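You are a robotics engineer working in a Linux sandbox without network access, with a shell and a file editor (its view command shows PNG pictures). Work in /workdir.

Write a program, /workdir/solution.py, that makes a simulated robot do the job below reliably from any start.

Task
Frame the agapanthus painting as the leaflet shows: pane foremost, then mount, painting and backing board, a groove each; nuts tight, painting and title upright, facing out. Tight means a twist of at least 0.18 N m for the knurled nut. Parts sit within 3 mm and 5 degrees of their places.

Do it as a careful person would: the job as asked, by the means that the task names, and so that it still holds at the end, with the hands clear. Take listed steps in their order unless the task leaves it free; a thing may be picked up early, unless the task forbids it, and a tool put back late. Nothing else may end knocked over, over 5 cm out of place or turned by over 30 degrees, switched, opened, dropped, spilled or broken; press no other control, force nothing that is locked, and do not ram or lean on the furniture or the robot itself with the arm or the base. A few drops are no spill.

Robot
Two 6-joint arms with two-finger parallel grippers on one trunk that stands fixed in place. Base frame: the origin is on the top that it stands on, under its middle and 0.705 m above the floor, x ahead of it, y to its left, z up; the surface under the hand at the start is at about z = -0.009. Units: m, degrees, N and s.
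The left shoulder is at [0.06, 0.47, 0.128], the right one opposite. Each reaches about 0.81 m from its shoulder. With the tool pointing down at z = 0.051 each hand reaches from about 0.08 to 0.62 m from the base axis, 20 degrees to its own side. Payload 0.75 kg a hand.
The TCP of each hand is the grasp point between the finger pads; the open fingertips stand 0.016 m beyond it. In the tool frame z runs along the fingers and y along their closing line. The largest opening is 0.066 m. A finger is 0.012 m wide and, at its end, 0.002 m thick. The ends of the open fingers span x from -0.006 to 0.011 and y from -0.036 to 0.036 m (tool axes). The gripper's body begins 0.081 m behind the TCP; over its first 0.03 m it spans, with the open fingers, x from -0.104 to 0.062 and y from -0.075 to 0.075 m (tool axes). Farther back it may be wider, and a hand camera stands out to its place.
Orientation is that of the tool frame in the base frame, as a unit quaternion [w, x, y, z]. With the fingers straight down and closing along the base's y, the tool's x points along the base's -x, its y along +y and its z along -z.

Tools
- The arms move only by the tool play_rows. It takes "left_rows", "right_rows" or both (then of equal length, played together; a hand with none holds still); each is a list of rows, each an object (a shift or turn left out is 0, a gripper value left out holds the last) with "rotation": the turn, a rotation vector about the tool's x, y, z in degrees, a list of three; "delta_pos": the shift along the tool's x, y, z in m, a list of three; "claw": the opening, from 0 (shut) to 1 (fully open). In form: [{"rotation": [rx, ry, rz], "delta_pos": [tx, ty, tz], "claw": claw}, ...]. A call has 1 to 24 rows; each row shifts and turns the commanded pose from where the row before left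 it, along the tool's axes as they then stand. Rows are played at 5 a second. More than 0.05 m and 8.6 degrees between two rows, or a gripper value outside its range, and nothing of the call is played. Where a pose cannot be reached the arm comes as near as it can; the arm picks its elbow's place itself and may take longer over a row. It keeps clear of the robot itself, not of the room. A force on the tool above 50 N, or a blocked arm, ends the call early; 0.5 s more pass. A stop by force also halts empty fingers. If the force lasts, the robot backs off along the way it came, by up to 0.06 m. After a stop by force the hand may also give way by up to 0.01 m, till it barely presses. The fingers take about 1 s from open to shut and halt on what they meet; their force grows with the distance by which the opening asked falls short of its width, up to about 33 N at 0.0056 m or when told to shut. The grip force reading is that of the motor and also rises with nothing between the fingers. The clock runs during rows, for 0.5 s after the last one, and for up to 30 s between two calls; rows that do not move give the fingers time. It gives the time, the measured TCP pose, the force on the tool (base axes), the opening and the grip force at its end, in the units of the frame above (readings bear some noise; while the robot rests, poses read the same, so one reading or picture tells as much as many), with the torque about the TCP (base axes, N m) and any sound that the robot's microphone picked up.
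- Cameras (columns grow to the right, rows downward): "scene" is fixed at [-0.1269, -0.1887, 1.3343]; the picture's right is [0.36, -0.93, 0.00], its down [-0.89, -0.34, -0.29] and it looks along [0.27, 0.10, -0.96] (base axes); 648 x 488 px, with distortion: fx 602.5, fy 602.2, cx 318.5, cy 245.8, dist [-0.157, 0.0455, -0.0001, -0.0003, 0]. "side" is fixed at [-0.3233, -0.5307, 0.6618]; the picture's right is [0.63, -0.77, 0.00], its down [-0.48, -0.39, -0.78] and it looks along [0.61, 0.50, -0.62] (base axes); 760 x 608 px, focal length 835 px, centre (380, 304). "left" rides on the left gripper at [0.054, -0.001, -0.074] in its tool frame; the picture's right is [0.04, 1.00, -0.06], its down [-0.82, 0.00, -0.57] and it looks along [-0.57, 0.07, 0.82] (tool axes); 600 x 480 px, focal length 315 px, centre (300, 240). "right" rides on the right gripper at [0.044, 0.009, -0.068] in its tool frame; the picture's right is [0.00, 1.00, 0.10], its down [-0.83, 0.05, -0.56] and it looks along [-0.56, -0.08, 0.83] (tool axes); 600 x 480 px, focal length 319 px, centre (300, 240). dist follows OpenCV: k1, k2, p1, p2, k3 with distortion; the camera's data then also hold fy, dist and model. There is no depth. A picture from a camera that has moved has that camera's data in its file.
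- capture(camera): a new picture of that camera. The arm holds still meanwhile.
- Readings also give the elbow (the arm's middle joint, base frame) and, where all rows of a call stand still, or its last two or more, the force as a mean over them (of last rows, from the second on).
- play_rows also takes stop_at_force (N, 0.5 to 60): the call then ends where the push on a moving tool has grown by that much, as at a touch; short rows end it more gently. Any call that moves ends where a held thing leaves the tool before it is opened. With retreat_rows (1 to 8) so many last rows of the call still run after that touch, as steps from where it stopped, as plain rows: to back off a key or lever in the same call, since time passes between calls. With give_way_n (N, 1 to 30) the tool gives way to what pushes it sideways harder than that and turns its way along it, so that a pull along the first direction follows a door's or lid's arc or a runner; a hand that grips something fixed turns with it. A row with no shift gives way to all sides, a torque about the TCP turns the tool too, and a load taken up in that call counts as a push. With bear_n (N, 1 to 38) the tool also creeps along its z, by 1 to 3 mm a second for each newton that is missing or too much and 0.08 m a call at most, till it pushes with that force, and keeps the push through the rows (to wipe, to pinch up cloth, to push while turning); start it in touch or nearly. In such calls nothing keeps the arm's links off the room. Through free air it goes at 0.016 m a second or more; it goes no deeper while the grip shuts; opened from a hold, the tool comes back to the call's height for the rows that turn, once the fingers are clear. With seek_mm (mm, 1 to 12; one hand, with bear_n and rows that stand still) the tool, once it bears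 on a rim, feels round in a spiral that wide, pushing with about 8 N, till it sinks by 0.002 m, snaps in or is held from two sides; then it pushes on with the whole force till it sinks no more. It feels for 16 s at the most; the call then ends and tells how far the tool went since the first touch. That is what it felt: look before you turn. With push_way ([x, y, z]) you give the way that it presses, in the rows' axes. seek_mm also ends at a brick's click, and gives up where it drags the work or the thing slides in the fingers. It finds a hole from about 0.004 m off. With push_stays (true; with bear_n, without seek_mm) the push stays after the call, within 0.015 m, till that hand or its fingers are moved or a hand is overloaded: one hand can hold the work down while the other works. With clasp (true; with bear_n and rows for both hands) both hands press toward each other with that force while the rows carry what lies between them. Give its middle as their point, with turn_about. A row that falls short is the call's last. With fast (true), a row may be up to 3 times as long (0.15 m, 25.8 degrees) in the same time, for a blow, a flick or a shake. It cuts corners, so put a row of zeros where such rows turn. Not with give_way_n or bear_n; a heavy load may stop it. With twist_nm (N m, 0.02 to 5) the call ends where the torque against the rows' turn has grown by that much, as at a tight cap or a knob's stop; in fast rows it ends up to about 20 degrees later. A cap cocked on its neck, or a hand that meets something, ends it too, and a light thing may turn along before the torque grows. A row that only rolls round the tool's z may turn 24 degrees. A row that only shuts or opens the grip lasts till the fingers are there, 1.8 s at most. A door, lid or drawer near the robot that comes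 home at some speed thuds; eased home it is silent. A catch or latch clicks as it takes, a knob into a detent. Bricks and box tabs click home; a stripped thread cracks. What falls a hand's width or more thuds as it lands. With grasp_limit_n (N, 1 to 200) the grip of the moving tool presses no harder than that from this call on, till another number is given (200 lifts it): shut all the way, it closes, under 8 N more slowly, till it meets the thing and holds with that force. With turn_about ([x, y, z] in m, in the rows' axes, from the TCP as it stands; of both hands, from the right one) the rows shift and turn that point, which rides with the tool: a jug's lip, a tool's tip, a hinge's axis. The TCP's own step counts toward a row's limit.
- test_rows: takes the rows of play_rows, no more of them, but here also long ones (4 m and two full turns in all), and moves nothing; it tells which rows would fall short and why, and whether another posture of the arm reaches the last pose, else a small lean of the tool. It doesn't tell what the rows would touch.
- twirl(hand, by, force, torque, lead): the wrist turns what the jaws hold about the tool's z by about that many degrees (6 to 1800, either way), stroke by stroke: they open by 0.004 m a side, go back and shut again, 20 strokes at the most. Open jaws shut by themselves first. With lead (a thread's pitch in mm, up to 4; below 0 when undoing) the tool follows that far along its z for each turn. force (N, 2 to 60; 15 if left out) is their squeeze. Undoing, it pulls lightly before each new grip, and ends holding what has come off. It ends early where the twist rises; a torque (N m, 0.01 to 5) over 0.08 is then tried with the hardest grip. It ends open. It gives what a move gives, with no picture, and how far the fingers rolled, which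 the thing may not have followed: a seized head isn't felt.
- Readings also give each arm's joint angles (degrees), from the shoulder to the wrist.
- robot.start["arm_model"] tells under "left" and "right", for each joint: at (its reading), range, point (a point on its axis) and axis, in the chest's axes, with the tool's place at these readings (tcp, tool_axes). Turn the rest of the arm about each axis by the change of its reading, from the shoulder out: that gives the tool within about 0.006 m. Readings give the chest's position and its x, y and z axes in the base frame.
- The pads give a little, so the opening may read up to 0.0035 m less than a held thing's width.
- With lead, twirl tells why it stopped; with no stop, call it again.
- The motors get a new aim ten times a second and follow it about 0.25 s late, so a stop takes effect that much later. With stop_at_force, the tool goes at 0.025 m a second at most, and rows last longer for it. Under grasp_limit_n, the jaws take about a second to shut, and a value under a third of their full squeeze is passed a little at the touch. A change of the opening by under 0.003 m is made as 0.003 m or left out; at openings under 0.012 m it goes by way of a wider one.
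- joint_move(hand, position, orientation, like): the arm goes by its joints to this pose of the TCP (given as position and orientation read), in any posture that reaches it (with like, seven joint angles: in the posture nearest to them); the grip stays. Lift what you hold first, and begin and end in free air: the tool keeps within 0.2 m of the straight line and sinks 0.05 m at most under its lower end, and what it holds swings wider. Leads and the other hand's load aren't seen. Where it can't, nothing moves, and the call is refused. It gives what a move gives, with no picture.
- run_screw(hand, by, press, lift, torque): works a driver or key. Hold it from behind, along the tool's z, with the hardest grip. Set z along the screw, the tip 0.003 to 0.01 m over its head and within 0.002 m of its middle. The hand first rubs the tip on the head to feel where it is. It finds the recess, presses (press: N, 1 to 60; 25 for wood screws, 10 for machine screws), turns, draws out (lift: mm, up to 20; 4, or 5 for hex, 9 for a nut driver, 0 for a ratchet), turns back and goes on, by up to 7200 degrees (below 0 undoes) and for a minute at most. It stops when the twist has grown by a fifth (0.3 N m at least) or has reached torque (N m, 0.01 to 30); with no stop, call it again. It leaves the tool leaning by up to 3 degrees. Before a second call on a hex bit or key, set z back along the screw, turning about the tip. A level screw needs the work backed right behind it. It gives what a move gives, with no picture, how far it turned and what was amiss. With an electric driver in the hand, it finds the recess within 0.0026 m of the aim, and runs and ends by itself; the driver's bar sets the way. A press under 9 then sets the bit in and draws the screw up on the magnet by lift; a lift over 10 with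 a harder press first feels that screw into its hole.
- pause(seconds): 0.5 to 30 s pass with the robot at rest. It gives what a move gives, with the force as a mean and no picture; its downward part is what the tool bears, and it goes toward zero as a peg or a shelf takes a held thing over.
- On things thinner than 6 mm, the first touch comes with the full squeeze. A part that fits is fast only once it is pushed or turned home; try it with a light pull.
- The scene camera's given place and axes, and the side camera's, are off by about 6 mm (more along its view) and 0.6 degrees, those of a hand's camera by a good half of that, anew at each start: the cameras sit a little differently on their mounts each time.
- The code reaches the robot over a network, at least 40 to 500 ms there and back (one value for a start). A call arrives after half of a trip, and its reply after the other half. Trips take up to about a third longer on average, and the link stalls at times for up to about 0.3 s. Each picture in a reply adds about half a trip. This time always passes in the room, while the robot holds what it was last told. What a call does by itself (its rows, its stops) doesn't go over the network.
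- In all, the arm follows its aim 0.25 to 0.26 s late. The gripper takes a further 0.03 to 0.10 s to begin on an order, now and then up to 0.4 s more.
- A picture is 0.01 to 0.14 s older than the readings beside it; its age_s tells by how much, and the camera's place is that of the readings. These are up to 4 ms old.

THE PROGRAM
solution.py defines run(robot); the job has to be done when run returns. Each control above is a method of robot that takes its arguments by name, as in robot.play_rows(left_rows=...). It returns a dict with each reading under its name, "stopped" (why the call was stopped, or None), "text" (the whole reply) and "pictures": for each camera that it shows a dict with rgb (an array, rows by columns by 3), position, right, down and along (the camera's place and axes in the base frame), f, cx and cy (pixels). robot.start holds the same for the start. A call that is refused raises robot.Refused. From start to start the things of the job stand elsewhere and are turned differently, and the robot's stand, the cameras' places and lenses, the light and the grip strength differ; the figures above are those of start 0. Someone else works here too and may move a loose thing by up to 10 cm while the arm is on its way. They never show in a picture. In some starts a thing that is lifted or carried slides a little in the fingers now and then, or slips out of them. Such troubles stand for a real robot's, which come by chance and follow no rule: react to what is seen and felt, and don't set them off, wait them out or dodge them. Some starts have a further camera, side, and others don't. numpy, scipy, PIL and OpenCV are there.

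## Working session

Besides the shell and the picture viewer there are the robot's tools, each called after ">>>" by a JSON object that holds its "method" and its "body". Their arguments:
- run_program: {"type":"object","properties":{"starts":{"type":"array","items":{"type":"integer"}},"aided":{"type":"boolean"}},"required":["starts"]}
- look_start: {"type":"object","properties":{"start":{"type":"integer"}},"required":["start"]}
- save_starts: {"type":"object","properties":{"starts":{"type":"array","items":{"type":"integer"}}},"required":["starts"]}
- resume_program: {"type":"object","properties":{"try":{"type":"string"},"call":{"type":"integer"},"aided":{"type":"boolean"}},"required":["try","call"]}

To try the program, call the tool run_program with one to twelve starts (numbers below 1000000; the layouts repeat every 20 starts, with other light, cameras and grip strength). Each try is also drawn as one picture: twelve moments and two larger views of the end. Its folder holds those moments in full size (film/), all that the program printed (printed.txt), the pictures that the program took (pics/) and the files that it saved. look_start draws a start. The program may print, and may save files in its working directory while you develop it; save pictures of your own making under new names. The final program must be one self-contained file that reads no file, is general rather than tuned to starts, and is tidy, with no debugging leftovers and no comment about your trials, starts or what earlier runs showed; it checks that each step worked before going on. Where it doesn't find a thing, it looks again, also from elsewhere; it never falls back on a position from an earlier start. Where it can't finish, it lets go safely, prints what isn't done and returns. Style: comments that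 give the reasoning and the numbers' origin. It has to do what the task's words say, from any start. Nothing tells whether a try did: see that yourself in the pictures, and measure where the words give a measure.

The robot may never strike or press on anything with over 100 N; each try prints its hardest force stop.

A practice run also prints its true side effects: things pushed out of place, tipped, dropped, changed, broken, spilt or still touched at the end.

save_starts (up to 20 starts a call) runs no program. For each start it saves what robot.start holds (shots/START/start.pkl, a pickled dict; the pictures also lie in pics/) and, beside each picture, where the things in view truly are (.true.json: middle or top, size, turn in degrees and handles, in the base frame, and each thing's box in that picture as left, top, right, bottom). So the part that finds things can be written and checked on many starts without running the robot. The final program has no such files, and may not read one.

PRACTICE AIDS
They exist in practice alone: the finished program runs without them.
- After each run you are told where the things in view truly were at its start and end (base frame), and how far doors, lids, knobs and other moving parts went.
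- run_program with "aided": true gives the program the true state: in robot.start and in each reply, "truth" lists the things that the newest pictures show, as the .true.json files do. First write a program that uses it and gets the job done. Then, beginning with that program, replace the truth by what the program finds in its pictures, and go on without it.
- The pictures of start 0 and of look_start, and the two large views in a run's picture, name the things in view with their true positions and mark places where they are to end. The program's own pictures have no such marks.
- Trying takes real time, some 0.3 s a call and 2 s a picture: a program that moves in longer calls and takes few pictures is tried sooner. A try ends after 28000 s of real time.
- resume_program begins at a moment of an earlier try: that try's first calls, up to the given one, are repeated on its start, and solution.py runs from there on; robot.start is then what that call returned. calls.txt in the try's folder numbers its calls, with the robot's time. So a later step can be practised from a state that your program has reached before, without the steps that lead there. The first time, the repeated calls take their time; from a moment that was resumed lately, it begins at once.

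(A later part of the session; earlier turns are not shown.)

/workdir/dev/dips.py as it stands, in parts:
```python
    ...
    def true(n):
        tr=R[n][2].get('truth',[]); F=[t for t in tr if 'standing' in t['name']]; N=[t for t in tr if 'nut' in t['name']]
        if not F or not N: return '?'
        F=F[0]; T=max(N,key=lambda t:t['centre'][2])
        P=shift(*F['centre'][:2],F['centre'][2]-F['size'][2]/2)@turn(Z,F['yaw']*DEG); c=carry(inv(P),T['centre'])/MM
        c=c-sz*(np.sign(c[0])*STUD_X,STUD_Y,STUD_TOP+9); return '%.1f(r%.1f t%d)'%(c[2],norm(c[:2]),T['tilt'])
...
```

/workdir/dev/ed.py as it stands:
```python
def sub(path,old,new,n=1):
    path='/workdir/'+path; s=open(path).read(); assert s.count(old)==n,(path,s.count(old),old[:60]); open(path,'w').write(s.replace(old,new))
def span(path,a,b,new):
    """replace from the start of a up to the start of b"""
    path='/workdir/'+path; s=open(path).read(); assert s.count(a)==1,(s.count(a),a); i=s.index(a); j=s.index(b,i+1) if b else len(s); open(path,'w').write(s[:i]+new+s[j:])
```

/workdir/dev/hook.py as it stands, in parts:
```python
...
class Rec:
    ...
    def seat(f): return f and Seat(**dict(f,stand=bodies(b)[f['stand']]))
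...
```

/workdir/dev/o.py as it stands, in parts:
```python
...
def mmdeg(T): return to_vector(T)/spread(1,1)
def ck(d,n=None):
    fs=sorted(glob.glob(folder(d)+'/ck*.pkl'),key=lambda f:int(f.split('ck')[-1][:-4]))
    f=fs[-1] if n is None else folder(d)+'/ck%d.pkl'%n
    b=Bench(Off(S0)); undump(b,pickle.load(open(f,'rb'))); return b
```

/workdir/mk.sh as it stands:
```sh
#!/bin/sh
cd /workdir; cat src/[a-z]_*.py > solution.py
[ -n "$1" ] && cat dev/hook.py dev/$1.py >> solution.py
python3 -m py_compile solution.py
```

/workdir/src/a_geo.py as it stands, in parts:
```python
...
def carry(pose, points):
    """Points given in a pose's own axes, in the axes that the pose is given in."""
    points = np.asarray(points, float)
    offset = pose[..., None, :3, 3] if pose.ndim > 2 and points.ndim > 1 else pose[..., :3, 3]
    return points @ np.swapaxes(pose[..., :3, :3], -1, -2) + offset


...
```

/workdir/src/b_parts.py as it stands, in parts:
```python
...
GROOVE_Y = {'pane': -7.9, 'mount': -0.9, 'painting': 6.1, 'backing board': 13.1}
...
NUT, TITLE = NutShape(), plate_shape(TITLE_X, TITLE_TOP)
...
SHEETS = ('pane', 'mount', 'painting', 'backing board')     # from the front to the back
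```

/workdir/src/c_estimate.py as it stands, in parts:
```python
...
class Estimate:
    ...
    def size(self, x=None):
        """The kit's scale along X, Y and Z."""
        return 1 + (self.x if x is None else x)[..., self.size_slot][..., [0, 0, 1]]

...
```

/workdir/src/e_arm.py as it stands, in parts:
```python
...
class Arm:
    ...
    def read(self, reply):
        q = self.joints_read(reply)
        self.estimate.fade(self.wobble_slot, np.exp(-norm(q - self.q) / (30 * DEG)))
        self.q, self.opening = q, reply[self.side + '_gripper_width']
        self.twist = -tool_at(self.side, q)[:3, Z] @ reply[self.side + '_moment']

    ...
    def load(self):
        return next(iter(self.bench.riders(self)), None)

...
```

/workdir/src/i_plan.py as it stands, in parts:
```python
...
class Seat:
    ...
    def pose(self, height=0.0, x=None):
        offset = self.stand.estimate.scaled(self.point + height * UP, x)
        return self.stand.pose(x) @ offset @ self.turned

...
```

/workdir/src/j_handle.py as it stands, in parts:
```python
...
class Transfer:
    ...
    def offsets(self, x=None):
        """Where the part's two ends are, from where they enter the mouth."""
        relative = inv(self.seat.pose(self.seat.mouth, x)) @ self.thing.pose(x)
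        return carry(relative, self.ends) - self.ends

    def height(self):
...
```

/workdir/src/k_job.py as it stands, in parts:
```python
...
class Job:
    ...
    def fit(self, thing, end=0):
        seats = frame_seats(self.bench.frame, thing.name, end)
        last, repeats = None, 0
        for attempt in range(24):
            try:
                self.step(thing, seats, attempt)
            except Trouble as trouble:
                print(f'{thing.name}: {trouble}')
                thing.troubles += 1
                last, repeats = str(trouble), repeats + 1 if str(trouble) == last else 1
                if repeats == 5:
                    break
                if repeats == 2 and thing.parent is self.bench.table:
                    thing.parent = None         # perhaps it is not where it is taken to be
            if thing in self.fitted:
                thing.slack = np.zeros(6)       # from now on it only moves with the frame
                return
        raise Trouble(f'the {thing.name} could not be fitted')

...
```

>>> {"method": "run_program", "body": {"starts": [229,240,243,245,248,250,251,253,254,256,257,259], "aided": true}}

```text
start 229: the program ran to its end; ended at 1736 s after 848 calls; force stops 0; side effects: none; picture: runs/050_start229/film.png
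truly, at the start (base frame, m): standing frame middle [0.351, 0.025, 0.079], turned -96.0 degrees; acrylic pane middle [0.303, 0.276, 0.055], turned -87.0 degrees; blue window mount middle [0.309, -0.219, 0.05], turned -91.0 degrees; agapanthus painting middle [0.393, 0.28, 0.055], turned -87.0 degrees; backing board middle [0.416, -0.203, 0.055], turned -87.0 degrees; top rail middle [0.216, 0.055, 0.005], turned 53.0 degrees; title plate middle [0.257, -0.21, 0.012], turned -87.0 degrees; knurled nut middle [0.451, 0.284, 0.005], turned 162.0 degrees; knurled nut middle [0.193, -0.282, 0.005], turned -141.0 degrees
truly, at the end (base frame, m): standing frame middle [0.364, 0.024, 0.079], turned -90.0 degrees; acrylic pane middle [0.357, 0.023, 0.083], turned -90.0 degrees; blue window mount middle [0.364, 0.023, 0.083], turned -90.0 degrees; agapanthus painting middle [0.371, 0.024, 0.083], turned -90.0 degrees; backing board middle [0.377, 0.024, 0.083], turned -90.0 degrees; top rail middle [0.367, 0.023, 0.141], turned 90.0 degrees; title plate middle [0.332, 0.024, 0.022], turned -90.0 degrees; knurled nut middle [0.367, 0.107, 0.16], turned 58.0 degrees; knurled nut middle [0.367, -0.059, 0.16], turned 106.0 degrees
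mount: the mount is not seen as it was
The painting is framed.

start 240: the program ran to its end; ended at 1174 s after 665 calls; force stops 0; side effects: none; picture: runs/050_start240/film.png
truly, at the start (base frame, m): standing frame middle [0.329, 0.005, 0.072], turned -89.0 degrees; acrylic pane middle [0.265, 0.241, 0.049], turned -91.0 degrees; blue window mount middle [0.259, -0.235, 0.049], turned -91.0 degrees; agapanthus painting middle [0.355, 0.239, 0.049], turned -91.0 degrees; backing board middle [0.339, -0.237, 0.049], turned -91.0 degrees; top rail middle [0.196, 0.031, 0.0], turned -83.0 degrees; title plate middle [0.193, -0.234, 0.007], turned -91.0 degrees; knurled nut middle [0.083, 0.004, 0.0], turned 54.0 degrees; knurled nut middle [0.103, -0.188, 0.0], turned -159.0 degrees; framing leaflet middle [0.552, -0.088, 0.122], turned -100.0 degrees
truly, at the end (base frame, m): standing frame middle [0.327, 0.014, 0.072], turned -91.0 degrees; acrylic pane middle [0.319, 0.015, 0.076], turned -91.0 degrees; blue window mount middle [0.326, 0.014, 0.076], turned -91.0 degrees; agapanthus painting middle [0.333, 0.014, 0.076], turned -91.0 degrees; backing board middle [0.339, 0.014, 0.076], turned -91.0 degrees; top rail middle [0.33, 0.015, 0.133], turned -91.0 degrees; title plate middle [0.297, 0.015, 0.017], turned -91.0 degrees; knurled nut middle [0.331, 0.092, 0.151], turned -24.0 degrees; knurled nut middle [0.328, -0.063, 0.151], turned 121.0 degrees
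The painting is framed.

start 243: the program ran to its end; ended at 1918 s after 904 calls; force stops 0; side effects: none; picture: runs/050_start243/film.png
truly, at the start (base frame, m): standing frame middle [0.285, 0.052, 0.077], turned -122.0 degrees; acrylic pane middle [0.239, 0.295, 0.054], turned -92.0 degrees; blue window mount middle [0.228, -0.167, 0.054], turned -92.0 degrees; agapanthus painting middle [0.326, 0.292, 0.054], turned -92.0 degrees; backing board middle [0.312, -0.169, 0.054], turned -92.0 degrees; top rail middle [0.119, 0.076, 0.006], turned 92.0 degrees; title plate middle [0.144, -0.164, 0.013], turned -92.0 degrees; knurled nut middle [0.046, 0.269, 0.006], turned -166.0 degrees; knurled nut middle [0.167, -0.296, 0.006], turned 5.0 degrees
truly, at the end (base frame, m): standing frame middle [0.294, 0.043, 0.077], turned -111.0 degrees; acrylic pane middle [0.287, 0.046, 0.081], turned -111.0 degrees; blue window mount middle [0.293, 0.044, 0.081], turned -111.0 degrees; agapanthus painting middle [0.3, 0.04, 0.081], turned -111.0 degrees; backing board middle [0.306, 0.039, 0.081], turned -111.0 degrees; top rail middle [0.297, 0.042, 0.138], turned 69.0 degrees; title plate middle [0.265, 0.054, 0.023], turned -111.0 degrees; knurled nut middle [0.325, 0.117, 0.156], turned 33.0 degrees; knurled nut middle [0.268, -0.033, 0.156], turned -44.0 degrees
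first nut: the first nut is not seen as it was
The painting is framed.

start 245: the program ran to its end; ended at 1423 s after 770 calls; force stops 0; side effects: none; picture: runs/050_start245/film.png
truly, at the start (base frame, m): standing frame middle [0.301, 0.018, 0.066], turned 83.0 degrees; acrylic pane middle [0.315, -0.199, 0.045], turned -96.0 degrees; blue window mount middle [0.23, -0.19, 0.046], turned -96.0 degrees; agapanthus painting middle [0.365, 0.213, 0.045], turned -96.0 degrees; backing board middle [0.274, 0.223, 0.045], turned -96.0 degrees; top rail middle [0.11, 0.151, 0.002], turned -54.0 degrees; title plate middle [0.167, -0.183, 0.008], turned -96.0 degrees; knurled nut middle [0.153, -0.097, 0.002], turned -41.0 degrees; knurled nut middle [0.375, -0.047, 0.002], turned -147.0 degrees; framing leaflet middle [0.535, -0.099, 0.119], turned -97.0 degrees
truly, at the end (base frame, m): standing frame middle [0.292, 0.01, 0.066], turned 76.0 degrees; acrylic pane middle [0.3, 0.009, 0.07], turned -104.0 degrees; blue window mount middle [0.293, 0.011, 0.07], turned -104.0 degrees; agapanthus painting middle [0.286, 0.012, 0.07], turned 76.0 degrees; backing board middle [0.28, 0.014, 0.07], turned 76.0 degrees; top rail middle [0.29, 0.011, 0.121], turned 77.0 degrees; title plate middle [0.321, 0.002, 0.017], turned 76.0 degrees; knurled nut middle [0.27, -0.067, 0.137], turned 128.0 degrees; knurled nut middle [0.309, 0.088, 0.137], turned 73.0 degrees
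backing board: no hand can bring the backing board to its place
backing board: no hand can bring the backing board to its place
backing board: no hand can bring the backing board to its place
The painting is framed.

start 248: the program ran to its end; ended at 1457 s after 792 calls; force stops 0; side effects: none; picture: runs/050_start248/film.png
truly, at the start (base frame, m): standing frame middle [0.311, -0.055, 0.074], turned 110.0 degrees; acrylic pane middle [0.314, -0.309, 0.052], turned -90.0 degrees; blue window mount middle [0.234, -0.308, 0.052], turned -90.0 degrees; agapanthus painting middle [0.321, 0.146, 0.052], turned -90.0 degrees; backing board middle [0.233, 0.146, 0.052], turned -90.0 degrees; top rail middle [0.054, -0.125, 0.006], turned -3.0 degrees; title plate middle [0.167, -0.308, 0.013], turned -90.0 degrees; knurled nut middle [0.2, -0.117, 0.006], turned 110.0 degrees; knurled nut middle [0.08, -0.176, 0.006], turned 60.0 degrees
truly, at the end (base frame, m): standing frame middle [0.253, -0.068, 0.074], turned 100.0 degrees; acrylic pane middle [0.26, -0.066, 0.078], turned -80.0 degrees; blue window mount middle [0.254, -0.067, 0.078], turned 101.0 degrees; agapanthus painting middle [0.248, -0.069, 0.078], turned 100.0 degrees; backing board middle [0.241, -0.07, 0.078], turned -80.0 degrees; top rail middle [0.25, -0.069, 0.132], turned -79.0 degrees; title plate middle [0.281, -0.063, 0.023], turned 100.0 degrees; knurled nut middle [0.264, -0.144, 0.149], turned -42.0 degrees; knurled nut middle [0.236, 0.008, 0.149], turned -85.0 degrees
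The painting is framed.

start 250: the program ran to its end; ended at 1839 s after 964 calls; force stops 0; side effects: none; picture: runs/050_start250/film.png
truly, at the start (base frame, m): standing frame middle [0.386, -0.002, 0.086], turned -104.0 degrees; acrylic pane middle [0.296, 0.238, 0.061], turned -91.0 degrees; blue window mount middle [0.289, -0.227, 0.061], turned -91.0 degrees; agapanthus painting middle [0.388, 0.235, 0.061], turned -91.0 degrees; backing board middle [0.372, -0.229, 0.061], turned -91.0 degrees; top rail middle [0.171, 0.026, 0.008], turned -59.0 degrees; title plate middle [0.206, -0.225, 0.015], turned -91.0 degrees; knurled nut middle [0.449, 0.155, 0.008], turned 8.0 degrees; knurled nut middle [0.523, -0.189, 0.008], turned -72.0 degrees; framing leaflet middle [0.613, 0.074, 0.133], turned -83.0 degrees
truly, at the end (base frame, m): standing frame middle [0.38, -0.002, 0.086], turned -99.0 degrees; acrylic pane middle [0.372, -0.001, 0.09], turned -99.0 degrees; blue window mount middle [0.379, -0.002, 0.09], turned -99.0 degrees; agapanthus painting middle [0.386, -0.003, 0.09], turned -99.0 degrees; backing board middle [0.393, -0.004, 0.09], turned -99.0 degrees; top rail middle [0.382, -0.003, 0.152], turned -99.0 degrees; title plate middle [0.349, 0.002, 0.026], turned -99.0 degrees; knurled nut middle [0.395, 0.076, 0.172], turned 116.0 degrees; knurled nut middle [0.369, -0.082, 0.172], turned -11.0 degrees
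second nut: the right arm was stopped while lifting: stopped in row 7 (right hand): the held thing left the tool; the commanded pose is now the measured one
second nut: the left arm was stopped on its way: stopped in row 12 (left hand): the held thing left the tool; the commanded pose is now the measured one
The painting is framed.

start 251: the program ran to its end; ended at 1491 s after 769 calls; force stops 0; side effects: none; picture: runs/050_start251/film.png
truly, at the start (base frame, m): standing frame middle [0.42, 0.03, 0.084], turned -85.0 degrees; acrylic pane middle [0.42, -0.191, 0.059], turned -85.0 degrees; blue window mount middle [0.334, -0.199, 0.06], turned -85.0 degrees; agapanthus painting middle [0.377, 0.294, 0.059], turned -85.0 degrees; backing board middle [0.288, 0.286, 0.059], turned -85.0 degrees; top rail middle [0.171, 0.018, 0.008], turned -161.0 degrees; title plate middle [0.265, -0.205, 0.015], turned -85.0 degrees; knurled nut middle [0.232, 0.139, 0.008], turned -132.0 degrees; knurled nut middle [0.176, -0.294, 0.008], turned -117.0 degrees; framing leaflet middle [0.623, 0.082, 0.134], turned -90.0 degrees
truly, at the end (base frame, m): standing frame middle [0.396, 0.034, 0.084], turned -96.0 degrees; acrylic pane middle [0.388, 0.035, 0.088], turned -96.0 degrees; blue window mount middle [0.395, 0.034, 0.088], turned -96.0 degrees; agapanthus painting middle [0.402, 0.034, 0.088], turned -96.0 degrees; backing board middle [0.409, 0.033, 0.088], turned -96.0 degrees; top rail middle [0.398, 0.034, 0.149], turned -96.0 degrees; title plate middle [0.364, 0.037, 0.026], turned -96.0 degrees; knurled nut middle [0.407, 0.116, 0.168], turned -18.0 degrees; knurled nut middle [0.389, -0.049, 0.168], turned 16.0 degrees
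The painting is framed.

start 253: the program ran to its end; ended at 1383 s after 788 calls; force stops 0; side effects: none; picture: runs/050_start253/film.png
truly, at the start (base frame, m): standing frame middle [0.389, 0.049, 0.075], turned 63.0 degrees; acrylic pane middle [0.275, 0.279, 0.053], turned -85.0 degrees; blue window mount middle [0.314, -0.16, 0.053], turned -85.0 degrees; agapanthus painting middle [0.361, 0.287, 0.053], turned -85.0 degrees; backing board middle [0.398, -0.152, 0.053], turned -85.0 degrees; top rail middle [0.198, 0.072, 0.008], turned 80.0 degrees; title plate middle [0.253, -0.166, 0.015], turned -85.0 degrees; knurled nut middle [0.414, 0.26, 0.008], turned 172.0 degrees; knurled nut middle [0.134, -0.142, 0.008], turned 67.0 degrees; framing leaflet middle [0.586, 0.028, 0.128], turned -86.0 degrees
truly, at the end (base frame, m): standing frame middle [0.36, 0.046, 0.075], turned 47.0 degrees; acrylic pane middle [0.366, 0.041, 0.078], turned 47.0 degrees; blue window mount middle [0.362, 0.046, 0.078], turned -133.0 degrees; agapanthus painting middle [0.357, 0.051, 0.078], turned 47.0 degrees; backing board middle [0.352, 0.055, 0.078], turned -133.0 degrees; top rail middle [0.359, 0.048, 0.131], turned 46.0 degrees; title plate middle [0.382, 0.025, 0.024], turned 46.0 degrees; knurled nut middle [0.413, 0.105, 0.148], turned -73.0 degrees; knurled nut middle [0.305, -0.009, 0.148], turned -175.0 degrees
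The painting is framed.

start 254: the program ran to its end; ended at 1292 s after 714 calls; force stops 0; side effects: none; picture: runs/050_start254/film.png
truly, at the start (base frame, m): standing frame middle [0.276, 0.073, 0.069], turned -89.0 degrees; acrylic pane middle [0.226, 0.274, 0.048], turned -88.0 degrees; blue window mount middle [0.242, -0.155, 0.048], turned -88.0 degrees; agapanthus painting middle [0.314, 0.277, 0.048], turned -88.0 degrees; backing board middle [0.325, -0.152, 0.048], turned -88.0 degrees; top rail middle [0.113, 0.247, 0.005], turned 115.0 degrees; title plate middle [0.181, -0.157, 0.011], turned -88.0 degrees; knurled nut middle [0.183, -0.057, 0.005], turned -166.0 degrees; knurled nut middle [0.371, -0.087, 0.005], turned -15.0 degrees; framing leaflet middle [0.547, 0.074, 0.126], turned -90.0 degrees
truly, at the end (base frame, m): standing frame middle [0.274, 0.075, 0.069], turned -92.0 degrees; acrylic pane middle [0.267, 0.075, 0.073], turned -92.0 degrees; blue window mount middle [0.273, 0.074, 0.073], turned -93.0 degrees; agapanthus painting middle [0.28, 0.074, 0.073], turned -93.0 degrees; backing board middle [0.286, 0.074, 0.073], turned -92.0 degrees; top rail middle [0.276, 0.074, 0.123], turned 88.0 degrees; title plate middle [0.244, 0.076, 0.02], turned -92.0 degrees; knurled nut middle [0.28, 0.151, 0.139], turned -32.0 degrees; knurled nut middle [0.273, -0.002, 0.139], turned 130.0 degrees
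The painting is framed.

start 256: the program ran to its end; ended at 1460 s after 809 calls; force stops 0; side effects: none; picture: runs/050_start256/film.png
truly, at the start (base frame, m): standing frame middle [0.329, 0.043, 0.065], turned -93.0 degrees; acrylic pane middle [0.284, 0.261, 0.044], turned -96.0 degrees; blue window mount middle [0.237, -0.171, 0.044], turned -96.0 degrees; agapanthus painting middle [0.377, 0.25, 0.044], turned -96.0 degrees; backing board middle [0.323, -0.181, 0.044], turned -96.0 degrees; top rail middle [0.158, 0.14, -0.001], turned -91.0 degrees; title plate middle [0.179, -0.165, 0.006], turned -96.0 degrees; knurled nut middle [0.416, 0.098, -0.001], turned 45.0 degrees; knurled nut middle [0.242, 0.072, -0.001], turned -23.0 degrees; framing leaflet middle [0.532, 0.033, 0.111], turned -96.0 degrees
truly, at the end (base frame, m): standing frame middle [0.273, 0.041, 0.065], turned -60.0 degrees; acrylic pane middle [0.267, 0.037, 0.069], turned -60.0 degrees; blue window mount middle [0.273, 0.04, 0.069], turned -60.0 degrees; agapanthus painting middle [0.278, 0.044, 0.069], turned -60.0 degrees; backing board middle [0.285, 0.047, 0.069], turned -60.0 degrees; top rail middle [0.275, 0.042, 0.121], turned -60.0 degrees; title plate middle [0.246, 0.025, 0.015], turned -60.0 degrees; knurled nut middle [0.234, 0.112, 0.138], turned -56.0 degrees; knurled nut middle [0.316, -0.028, 0.138], turned -120.0 degrees
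The painting is framed.

start 257: the program ran to its end; ended at 1418 s after 711 calls; force stops 0; side effects: none; picture: runs/050_start257/film.png
truly, at the start (base frame, m): standing frame middle [0.172, 0.185, 0.063], turned -106.0 degrees; acrylic pane middle [0.292, 0.374, 0.043], turned -85.0 degrees; blue window mount middle [0.341, -0.108, 0.043], turned -85.0 degrees; agapanthus painting middle [0.379, 0.382, 0.043], turned -85.0 degrees; backing board middle [0.42, -0.1, 0.043], turned -85.0 degrees; top rail middle [0.35, 0.222, -0.001], turned -148.0 degrees; title plate middle [0.271, -0.114, 0.006], turned -85.0 degrees; knurled nut middle [0.383, 0.073, -0.001], turned 11.0 degrees; knurled nut middle [0.15, -0.174, -0.001], turned 147.0 degrees; framing leaflet middle [0.607, 0.118, 0.112], turned -93.0 degrees
truly, at the end (base frame, m): standing frame middle [0.241, 0.169, 0.063], turned -62.0 degrees; acrylic pane middle [0.235, 0.165, 0.067], turned -62.0 degrees; blue window mount middle [0.241, 0.168, 0.067], turned -62.0 degrees; agapanthus painting middle [0.245, 0.171, 0.067], turned -62.0 degrees; backing board middle [0.251, 0.174, 0.067], turned 118.0 degrees; top rail middle [0.242, 0.17, 0.118], turned -62.0 degrees; title plate middle [0.215, 0.155, 0.014], turned -62.0 degrees; knurled nut middle [0.208, 0.237, 0.134], turned 150.0 degrees; knurled nut middle [0.278, 0.103, 0.134], turned -72.0 degrees
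The painting is framed.

start 259: the program ran to its end; ended at 1553 s after 863 calls; force stops 0; side effects: none; picture: runs/050_start259/film.png
truly, at the start (base frame, m): standing frame middle [0.412, 0.129, 0.078], turned -134.0 degrees; acrylic pane middle [0.293, 0.398, 0.055], turned -84.0 degrees; blue window mount middle [0.354, -0.098, 0.055], turned -84.0 degrees; agapanthus painting middle [0.384, 0.408, 0.055], turned -84.0 degrees; backing board middle [0.441, -0.089, 0.055], turned -84.0 degrees; top rail middle [0.11, -0.004, 0.005], turned -89.0 degrees; title plate middle [0.278, -0.107, 0.013], turned -84.0 degrees; knurled nut middle [0.415, 0.431, 0.005], turned -8.0 degrees; knurled nut middle [0.241, 0.086, 0.005], turned 154.0 degrees; framing leaflet middle [0.678, 0.22, 0.142], turned -87.0 degrees
truly, at the end (base frame, m): standing frame middle [0.373, 0.121, 0.078], turned -80.0 degrees; acrylic pane middle [0.365, 0.121, 0.082], turned -81.0 degrees; blue window mount middle [0.372, 0.122, 0.082], turned -81.0 degrees; agapanthus painting middle [0.379, 0.122, 0.082], turned -81.0 degrees; backing board middle [0.386, 0.124, 0.082], turned 100.0 degrees; top rail middle [0.375, 0.122, 0.14], turned -80.0 degrees; title plate middle [0.341, 0.115, 0.023], turned -81.0 degrees; knurled nut middle [0.362, 0.204, 0.158], turned -29.0 degrees; knurled nut middle [0.39, 0.039, 0.158], turned 137.0 degrees
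The painting is framed.
```

```bash
cd /workdir; cp -r src src_050; python3 dev/judge.py 050; grep "PLAN\|TROUBLE\|DONE\|DRAG\|STOP\|=====" runs/050_start245/log.txt | head -32 | cut -c1-110; for r in 043_start185 041_start165 032_start145; do grep "PLAN back\|DRAG" runs/$r/log.txt | cut -c1-90; done
```

```text
_start229 pane 1.4 moun 1.4 pain 0.9 back 0.4 rail 1.1 titl 0.3 nut+ 0.5 nut- 0.5
_start240 pane 1.1 moun 0.3 pain 0.4 back 0.4 rail 1.2 titl 0.6 nut+ 0.9 nut- 0.4
_start243 pane 0.4 moun 0.7 pain 1.0 back 0.6 rail 1.0 titl 1.0 nut- 0.8 nut+ 0.9
_start245 pane 1.0 moun 1.2 pain 0.6 back 1.0 rail 0.7 titl 1.5 nut- 0.5 nut+ 0.7
_start248 pane 0.8 moun 0.9 pain 0.6 back 0.1 rail 1.1 titl 1.8 nut- 0.8 nut+ 1.5
_start250 pane 0.8 moun 0.6 pain 0.6 back 0.8 rail 0.8 titl 1.0 nut- 0.9 nut+ 1.2
_start251 pane 0.5 moun 0.5 pain 0.8 back 0.6 rail 0.9 titl 0.9 nut+ 1.0 nut- 0.6
_start253 pane 1.0 moun 1.7 pain 1.9 back 1.5 rail 0.9 titl 0.4 nut+ 1.1 nut- 1.2
_start254 pane 0.5 moun 1.1 pain 0.9 back 0.6 rail 1.0 titl 0.5 nut+ 0.8 nut- 1.1
_start256 pane 0.8 moun 1.0 pain 0.2 back 0.9 rail 0.4 titl 1.0 nut- 1.2 nut+ 0.7
_start257 pane 0.8 moun 1.0 pain 1.2 back 0.9 rail 1.3 titl 0.6 nut+ 0.9 nut- 0.8
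_start259 pane 1.4 moun 1.2 pain 0.3 back 0.7 rail 1.0 titl 1.1 nut+ 0.6 nut- 1.1
 36    90 ===== pane
 40    98 __init__ PLAN pane right ease 1.00 tilt 24  ->  (0 calls 0.0s)
 89   167 ===== pane
 89   167 DONE pane miss 0.4
 89   167 ===== mount
 96   186 __init__ PLAN mount right ease 1.00 tilt 24  ->  (0 calls 0.0s)
141   259 ===== mount
141   259 DONE mount miss 0.9
141   259 ===== painting
148   278 __init__ PLAN painting left ease 0.57 tilt 12  ->  (0 calls 0.0s)
186   343 ===== painting
186   343 DONE painting miss 0.5
186   343 ===== backing board
193   363 __init__ PLAN backing board left ease 0.69 tilt 12  ->  (0 calls 0.0s)
234   431 ===== backing board
241   450 !!!!! TROUBLE no hand can bring the backing board to its place
241   450 ===== backing board
242   450 !!!!! TROUBLE no hand can bring the backing board to its place
242   450 ===== backing board
243   450 !!!!! TROUBLE no hand can bring the backing board to its place
243   450 ===== backing board
243   450 DONE backing board miss 3.0
243   450 ===== rail
244   450 __init__ PLAN rail left ease 0.91 tilt 12  ->  (0 calls 0.0s)
280   511 ===== rail
280   511 DONE rail miss 1.0
280   511 ===== first nut
287   531 __init__ PLAN first nut left ease 1.00 tilt 15  ->  (0 calls 0.0s)
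329   608 ===== first nut
510   924 DONE first nut miss 0.2
510   924 ===== second nut
514   935 __init__ PLAN second nut left ease 0.49 tilt 15  ->  (0 calls 0.0s)
180   390 __init__ PLAN backing board left ease 0.63 tilt 18  ->  (0 calls 0.0s)
712  1464 DRAG left (295 19 77) to (268 17 79) got (267 16 79)
188   372 __init__ PLAN backing board left ease 0.63 tilt 18  ->  (0 calls 0.0s)
504   939 DRAG left (299 20 83) to (272 15 84) got (272 15 85)
773  1429 DRAG left (275 28 83) to (257 16 80) got (257 16 80)
```

```bash
cd /workdir && awk '$1>=222 && $1<=243' runs/050_start245/log.txt | grep -v "settle\|travel" | cut -c1-150 | head -14; grep -h "DONE" runs/04[236]_*/log.txt runs/050*/log.txt | awk '{n=$4; m=$NF; c[n]++; if(m>1.8) h[n]=h[n]" "m} END{for(k in c) print k,c[k],h[k]}'; for f in runs/046*/log.txt runs/050*/log.txt; do grep "PLAN" $f | grep -v RELAY | awk '{print $5}' | sort | uniq -c | awk -v f=$f '$1>1{printf "%s %s x%d; ", substr(f,6,12),$2,$1}'; done
```

```text
224   420 nod -5 [ 0.7  0.5 -4.7  0.7  0.7 -3.7] -> -4.648 (1 calls 0.0s)
225   422 nod -9 [ 0.9  0.6 -9.9  0.9  0.8 -8. ] -> -9.915 (1 calls 0.0s)
227   422 look lr fram 73 rrck 80 lrck 69 rail 81 seco 85 hold 99 firs 99 moun 67 back 88 pain 99 pane 89
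227   422 measure [  1.    0.7 -10.1   1.    0.8  -8. ] d 0.34 in [-0.9  0.2 -0.4  0.  -0.2  0.1] ->  (2 calls 1.0s)
230   426 look lr fram 75 rrck 80 lrck 71 rail 55 seco 99 hold 99 firs 99 moun 73 back 96 pain 96 pane 86
234   431 look lr fram 77 lrck 84 rrck 78 rail 93 seco 89 hold 99 firs 99 moun 71 back 81 pain 90 pane 85
234   431 release [ 0.1 -1.9 -0.4  0.5  0.1  0. ] ->  (4 calls 1.1s)
234   431 ===== backing board
241   450 look s fram 80 lrck 97 rrck 99 rail 95 firs 99 seco 99 hold 77 moun 59 pain 99 back 87 pane 91
241   450 !!!!! TROUBLE no hand can bring the backing board to its place
241   450 ===== backing board
242   450 look s fram 87 lrck 97 rrck 99 rail 92 firs 99 seco 99 hold 70 moun 59 pain 99 back 86 pane 91
242   450 !!!!! TROUBLE no hand can bring the backing board to its place
242   450 ===== backing board
first 44 
painting 46 
rail 45 
second 43  2.5 2.2
title 42 
backing 46  3.0
mount 46 
pane 47 
046_start208 second x2; 046_start222 second x2; 046_start226 first x2; 046_start232 first x2; 046_start235 second x2; 046_start238 first x2; 050_start229 mount x2; 050_start243 first x2; 050_start243 title x2; 050_start250 second x2; 
```

```bash
cd /workdir && cat > dev/t245.py <<'EOF'
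exec(open('/workdir/dev/o.py').read())
im=cv2.imread('runs/050_start245/o234.jpg'); cv2.imwrite('v/m.png',cv2.resize(im,None,fx=.65,fy=.65,interpolation=cv2.INTER_AREA))
b=ck('050_start245',234); print(b.estimate.size())
for n in SHEETS: print(n, mmdeg(inv(b.frame.pose())@b.things[n].pose()), GROOVE_Y[n]*b.estimate.size()[0])
EOF
OMP_NUM_THREADS=1 python3 dev/t245.py; grep -h " release" runs/046*/log.txt runs/050*/log.txt | tr -d '[]' | awk '{y=$5<0?-$5:$5; if(y>1.0) printf "%s ", $5} END{print NR}'
```

```text
[0.97 0.97 0.9 ]
pane [ -0.16  -7.7   29.39   0.01  -0.22 179.96] -7.654381855574301
mount [  -0.81   -0.73   29.2     0.11   -0.23 -179.89] -0.8720181860780849
painting [-0.2   6.23 28.91  0.1  -0.15  0.05] 5.910345483418131
backing board [ 0.09 10.81 28.68  0.49  0.07  0.  ] 12.692709152914347
-7.2 -1.9 189
```

View /workdir/v/m.png

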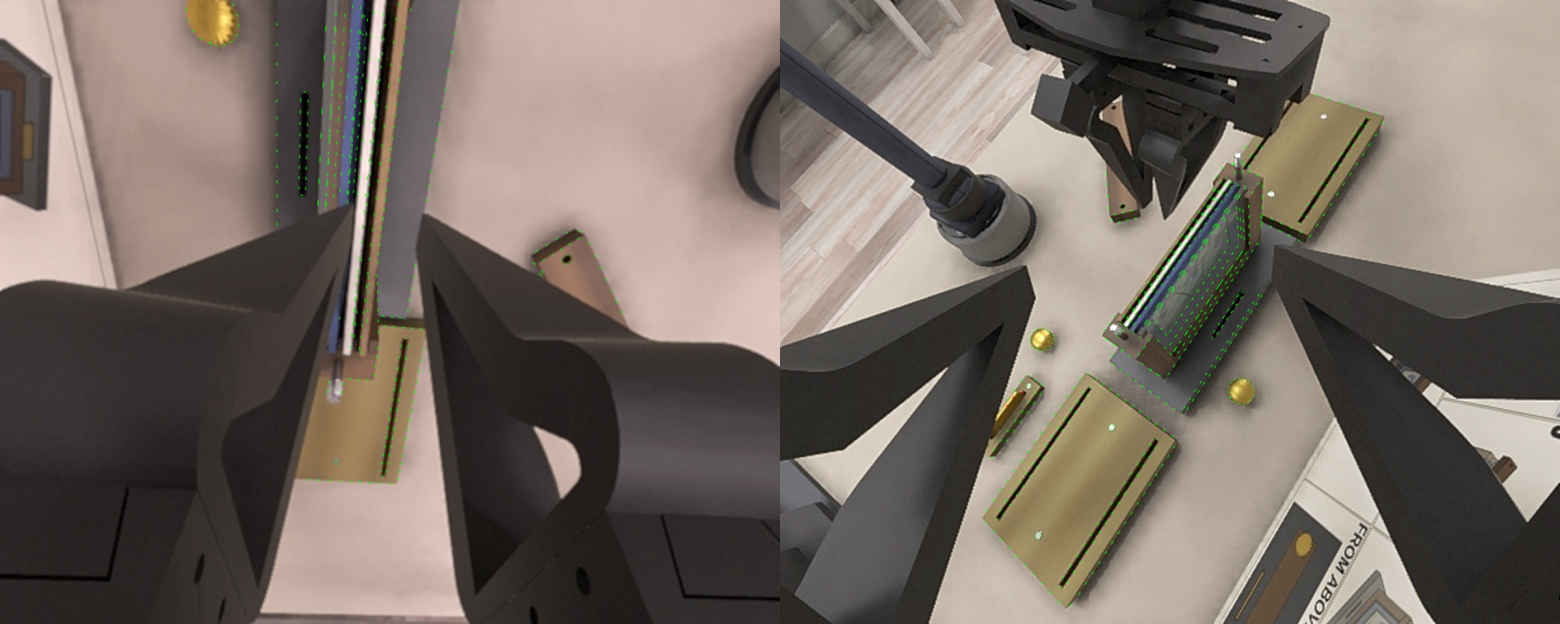

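```bash
cd /workdir && python3 - <<'EOF'
exec(open('dev/ed.py').read())
sub('src/k_job.py','''                if repeats == 2 and thing.parent is self.bench.table:
''','''                seated = thing.parent is self.bench.frame and thing.shape is not NUT
                if repeats == 2 and (seated or thing.parent is self.bench.table):
''')
EOF
grep -H " release.*-7.2" runs/046*/log.txt runs/050*/log.txt | cut -c1-100; sed -n '/PLAN title/,$p' runs/050_start243/log.txt | grep "release\|PLAN\|nod\|measure" | cut -c1-130
```

```text
runs/046_start232/log.txt:368   705 release [-1.3 -7.2 -1.  -0.   0.  -0. ] ->  (2 calls 0.0s)
804  1693 __init__ PLAN title right ease 0.82 tilt 39  ->  (0 calls 0.0s)
824  1741 measure [-2.5 -1.8 26.5 -2.6 -2.3 23.7] d 0.28 in [ 0.   0.7 -0.1 -0.4 -0.  -0.4] ->  (2 calls 1.0s)
825  1745 nod 10 [-0.5 -1.5  7.3 -0.5 -2.   6.3] -> 6.835 (1 calls 0.0s)
833  1754 measure [ 0.1 -0.6  2.3  0.1 -0.8  2.3] d 0.29 in [ 0.   0.8  0.  -0.  -0.  -0.4] ->  (2 calls 1.0s)
842  1770 nod -5 [ 0.9  0.7 -3.3  0.9  0.8 -1.9] -> -2.608 (1 calls 0.0s)
843  1771 nod -7 [ 1.5  1.  -7.3  1.5  1.2 -5.8] -> -6.571 (1 calls 0.0s)
844  1772 nod -9 [ 1.8  0.9 -7.9  1.8  1.1 -6.8] -> -7.341 (1 calls 0.0s)
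846  1772 measure [ 0.6  0.9 -8.   0.6  1.  -7. ] d 0.38 in [-0.   0.9 -0.   0.1 -0.  -0.3] ->  (2 calls 1.0s)
850  1779 release [ 0.8 -0.  -0.7 -9.   0.1 -0.1] ->  (4 calls 1.0s)
858  1808 __init__ PLAN title left ease 1.00 tilt 42  ->  (0 calls 0.0s)
877  1856 measure [ 5.3  2.7 24.   5.2  2.6 27.1] d 0.32 in [-0.  -2.8  1.3 -9.  -0.2 -0. ] ->  (2 calls 1.0s)
878  1860 nod 10 [ 2.8  1.3 10.6  2.8  1.4 12.3] -> 11.443 (1 calls 0.0s)
881  1861 measure [1.2 0.1 2.5 1.2 0.1 3.2] d 0.35 in [-0.  -2.9  1.4 -9.4 -0.2 -0. ] ->  (2 calls 1.1s)
890  1877 nod -5 [-0.6 -0.1 -3.  -0.6 -0.1 -3.4] -> -3.191 (1 calls 0.0s)
891  1879 nod -9 [-0.6 -0.1 -6.  -0.7 -0.2 -6.7] -> -6.342 (1 calls 0.0s)
893  1879 measure [-0.6 -0.1 -6.  -0.6 -0.2 -6.6] d 0.50 in [-0.  -2.8  1.5 -9.3 -0.2 -0. ] ->  (2 calls 0.6s)
897  1885 release [-0.4 -0.1  0.4  0.1 -0.1  0. ] ->  (4 calls 1.1s)
```

```bash
cd /workdir && awk '$1>=335 && $1<=420' runs/046_start232/log.txt | grep -v "settle\|travel\|look" | cut -c1-130 | head -14; ./mk.sh t_all; awk 'length>100' src/*.py
```

```text
338   634 __init__ PLAN first nut left ease 1.00 tilt -37 RELAY (94 221 57) ->  (0 calls 0.0s)
350   670 take w 21.3 ->  (12 calls 2.1s)
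359   690 measure [ -6.9 -39.7  -9.3  -6.9 -39.7  -9.3] d 1.74 in [ 0.1 -0.2 -1.1  0.7 -0.1  0.1] ->  (2 calls 0.6s)
360   693 nod 10 [-13.1 -57.9 -17.  -13.1 -57.9 -17. ] -> -18.684 (1 calls 0.0s)
365   698 measure [-0.4 -2.9  0.6 -0.4 -2.9  0.6] d 1.75 in [ 0.1 -0.1 -0.8  0.7 -0.1  0.1] ->  (2 calls 0.5s)
366   701 nod -1.5 [ 0.4 -1.   1.5  0.4 -1.   1.5] -> 1.697 (1 calls 0.0s)
368   705 release [-1.3 -7.2 -1.  -0.   0.  -0. ] ->  (2 calls 0.0s)
368   705 ===== first nut
389   764 find first nut 0.9 -> True (0 calls 0.6s)
402   794 __init__ PLAN first nut left ease 0.88 tilt 42 RELAY (90 224 149) ->  (0 calls 0.0s)
411   819 take w 21.3 ->  (9 calls 0.8s)
419   836 measure [-15.    0.9  37.2 -15.    0.9  37.2] d 1.54 in [ 3.6  0.  -0.3  0.  -2.  -0. ] ->  (2 calls 0.5s)
420   839 nod 10 [ 6.2 -9.2 13.7  6.2 -9.2 13.7] -> 15.046 (1 calls 0.0s)
```

```bash
cd /workdir && python3 - <<'EOF'
exec(open('dev/ed.py').read())
sub('src/j_handle.py','''        """Where the part's two ends are, from where they enter the mouth."""''','''        """Where the part's two ends are from where they enter the mouth, in the stand's axes."""''')
sub('src/j_handle.py',"        return carry(relative, self.ends) - self.ends\n","        return (carry(relative, self.ends) - self.ends) @ self.seat.turned[:3, :3].T\n")
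EOF
./mk.sh t_all; cat dev/world.py dev/plan_all.py; python3 - <<'EOF'
import json,glob,numpy as np
for s in range(20):
    T={}
    for f in glob.glob(f'/workdir/shots/{s}/pics/*.true.json')+glob.glob(f'/workdir/shots/{1000+s}/pics/*.true.json'):
        j=json.load(open(f)); j=j if isinstance(j,list) else j.get('things',j)
        for t in j: T.setdefault(t['name'][:5],{})[(round(t['centre'][0]*50),round(t['centre'][1]*50))]=(round(t['centre'][0]*100),round(t['centre'][1]*100),int(t['yaw']))
    print(s,*[k[:3]+':'+' '.join('%d,%d,%d'%v for v in list(T[k].values())[:2 if k=='knurl' else 1]) for k in('stand','agapa','blue ','top r','knurl','frami') if k in T])
EOF
```

```text
"""benches built from the truth"""
exec(open('/workdir/dev/o.py').read())
KEY={'frame':'standing','rail':'rail','first nut':'nut','second nut':'nut','pane':'pane','mount':'mount','painting':'painting','backing board':'backing','title':'title'}
def truth(s): return list({(t['name'],tuple(t['centre'][:2])):t for f in glob.glob(f'/workdir/shots/{s}/pics/*.true.json') for t in json.load(open(f))['things']}.values())
def world(s,robot=None):
    b=Bench(robot or Off(pickle.load(open(f'/workdir/shots/{s}/start.pkl','rb')))); T=truth(s); e=b.estimate
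    g=lambda n:[t for t in T if KEY.get(n,n) in t['name']]
    F=g('frame')[0]; z=F['foot_top_z'][0]; b.table.base=shift(z=z); e.x[e.size_slot]=F['size'][0]/.22-1,F['size'][2]/.1612-1; e.cov*=1e-4
    def put(n,c,yaw): t=b.things[n]; t.parent=b.table; t.base=shift(c[0],c[1],0)@turn(Z,yaw*DEG); return t
    for n in('frame','rail'): put(n,g(n)[0]['centre'],g(n)[0]['yaw'])
    for n,t in zip(NUTS,g('nut')): put(n,t['centre'],0)
    def stand(n,r,y,z): t=b.things[n]; t.parent=r; t.base=e.scaled((0,y,z))
    t=g('title')[0]; stand('title',put('holder',t['centre'],t['yaw']),0,HOLDER_FLOOR)
    S=sorted(SHEETS,key=lambda n:-g(n)[0]['centre'][1])
    for r,ns in zip(RACKS,(S[:2],S[2:])):
        ns.sort(key=lambda n:g(n)[0]['centre'][0]); R=put(r,np.mean([g(n)[0]['centre'] for n in ns],0),t['yaw'])
        for n,y in zip(ns,both(RACK_SLOT_Y)): stand(n,R,y,RACK_FLOOR)
    if g('leaflet'):
        L=g('leaflet')[0]; b.leaflet=shift(*L['centre'][:2],z)@turn(Z,L['yaw']*DEG)@shift(y=-L['size'][1]/2)
    else: b.leaflet=shift(max(t.middle()[0]+(.12 if t is b.frame else .05) for t in b.known()),0,z)@turn(Z,-np.pi/2)
    return b
def seat_it(b,t,seat): t.parent=seat.stand; t.base=inv(seat.stand.pose())@seat.pose()
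def top(b,title='',k=900):
    im=np.full((int(.75*k),int(1.1*k),3),255,np.uint8)
    px=lambda p:(int((.55-p[1])*k),int((.68-p[0])*k))
    for pose,half in [(shift(*m),np.array(h)) for m,h in FIXTURES[:4]]+b.boxes():
        c=carry(pose,np.array(list(itertools.product((-1,1),repeat=3)))*half)
        cv2.polylines(im,[cv2.convexHull(np.array([px(p) for p in c]))],True,(90,90,90),1)
    cv2.circle(im,px(b.frame.at(0,TITLE_Y,0)[:3,3]),4,(0,0,255),-1)
    for s in SIDE:
        for r in (.5,.55,.6): cv2.circle(im,px(shoulder(s)),int(r*k),(255,180,180),1)
    cv2.putText(im,title,(10,30),0,1,(0,0,0),2); return im
exec(open('/workdir/dev/world.py').read())
def P(T): return '(%.0f %.0f %.0f)'%(T[0,3]/MM,T[1,3]/MM,heading(T)/DEG)
def one(s):
    b=world(s); out=['%2d %s'%(s,P(b.frame.pose()))]; t0=time.process_time()
    def do(n,end=0):
        t=b.things[n]; seats=frame_seats(b.frame,n,end)
        for i in range(3):
            o=outlook(b,t,seats)
            if o>=(EASY if i==0 else WORKABLE+.1): break
            d=drag_plan(b,t,seats)
            if not d: out.append('NODRAG%.1f'%o); break
            b.frame.base=inv(b.table.pose())@d[2][-1]; out.append('DRAG%.1f%s%s'%(o,d[0].side[0],P(d[2][-1])))
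        p=Plan(b,t,seats)
        if p.ease<WORKABLE:
            r=relay_plan(b,t,seats)
            if r: seat_it(b,t,r.seat); out.append('RELAY%s%.1f%s'%(r.arm.side[0],r.ease,P(t.pose()))); p=Plan(b,t,seats)
        out.append('%s:%s%.1f%s'%(n[:3],p.arm.side[0],p.ease,'!!!' if p.ease<WORKABLE else '')); seat_it(b,t,p.seat)
    for n in SHEETS+('rail',): do(n)
    ends=max(((1,-1),(-1,1)),key=lambda es:sum(np.clip(Plan(b,b.things[n],frame_seats(b.frame,n,e)).ease,0,1) for n,e in zip(NUTS,es)))
    for n,e in sorted(zip(NUTS,ends),key=lambda p:-ease_of_taking(b,b.things[p[0]]).max()): do(n,e)
    do('title'); return ' '.join(out)+' %.0fs'%(time.process_time()-t0)
import multiprocessing as mp
for l in mp.Pool(2).imap(one,[int(a) for a in sys.argv[1:]] or range(20)): print(l,flush=True)
0 sta:33,0,-89 aga:36,24,-91 blu:26,-24,-91 top:20,3,-83 knu:8,0,54 10,-19,-159 fra:55,-9,-100
1 sta:40,2,-90 aga:47,23,-97 blu:32,-22,-97 top:25,2,-22 knu:50,32,174 50,-8,153 fra:69,5,-101
2 sta:40,6,-72 aga:41,34,-89 blu:34,-17,-89 top:25,16,-76 knu:12,4,10 18,2,15 fra:64,19,-102
3 sta:28,5,-122 aga:33,29,-92 blu:23,-17,-92 top:12,8,92 knu:5,27,-166 17,-30,5
4 sta:45,14,-78 aga:43,38,-85 blu:37,-10,-85 top:12,12,86 knu:25,42,-101 59,-11,42 fra:68,24,-79
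5 sta:30,2,83 aga:36,21,-96 blu:23,-19,-96 top:11,15,-54 knu:15,-10,-41 38,-5,-147 fra:54,-10,-97
6 sta:19,15,-180 aga:35,30,-90 blu:26,-17,-90 top:27,0,21 knu:12,-2,-35 11,-24,60 fra:55,6,-80
7 sta:37,3,66 aga:40,25,-92 blu:30,-18,-92 top:20,9,56 knu:43,16,-18 21,-12,-2 fra:64,4,-90
8 sta:31,-6,110 aga:32,15,-90 blu:23,-31,-90 top:5,-12,-3 knu:20,-12,110 8,-18,60 fra:52,-6,-90
9 sta:35,3,-96 aga:39,28,-87 blu:33,-21,-87 top:22,6,53 knu:45,28,162 19,-28,-141 fra:62,10,-91
10 sta:39,0,-104 aga:39,24,-91 blu:29,-23,-91 top:17,3,-59 knu:45,16,8 52,-19,-72
11 sta:42,3,-85 aga:38,29,-85 blu:33,-20,-85 top:17,2,-161 knu:23,14,-132 18,-29,-117 fra:62,8,-90
12 sta:34,3,-92 aga:33,23,-96 blu:21,-18,-96 top:10,16,69 knu:14,-5,-85 22,8,-100 fra:51,-10,-86
13 sta:39,5,63 aga:36,29,-85 blu:31,-16,-85 top:20,7,80 knu:41,26,172 13,-14,67 fra:59,3,-86
14 sta:28,7,-89 aga:31,28,-88 blu:24,-16,-88 top:11,25,115 knu:18,-6,-166 37,-9,-15 fra:55,7,-90
15 sta:39,12,-112 aga:36,36,-94 blu:23,-12,-94 top:18,8,96 knu:24,19,-178 12,20,94 fra:60,8,-102
16 sta:33,4,-93 aga:38,25,-96 blu:24,-17,-96 top:16,14,-91 knu:42,10,45 24,7,-23 fra:53,3,-96
17 sta:17,18,-106 aga:38,38,-85 blu:34,-11,-85 top:35,22,-148 knu:38,7,11 15,-17,147 fra:61,12,-93
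18 sta:42,11,-107 aga:43,32,-92 blu:32,-17,-92 top:31,9,-95 knu:26,16,-68 27,-3,102 fra:65,13,-90
19 sta:41,9,-121 aga:38,36,-84 blu:34,-15,-84 top:17,-7,-118 knu:48,44,15 25,6,124 fra:64,15,-88
```

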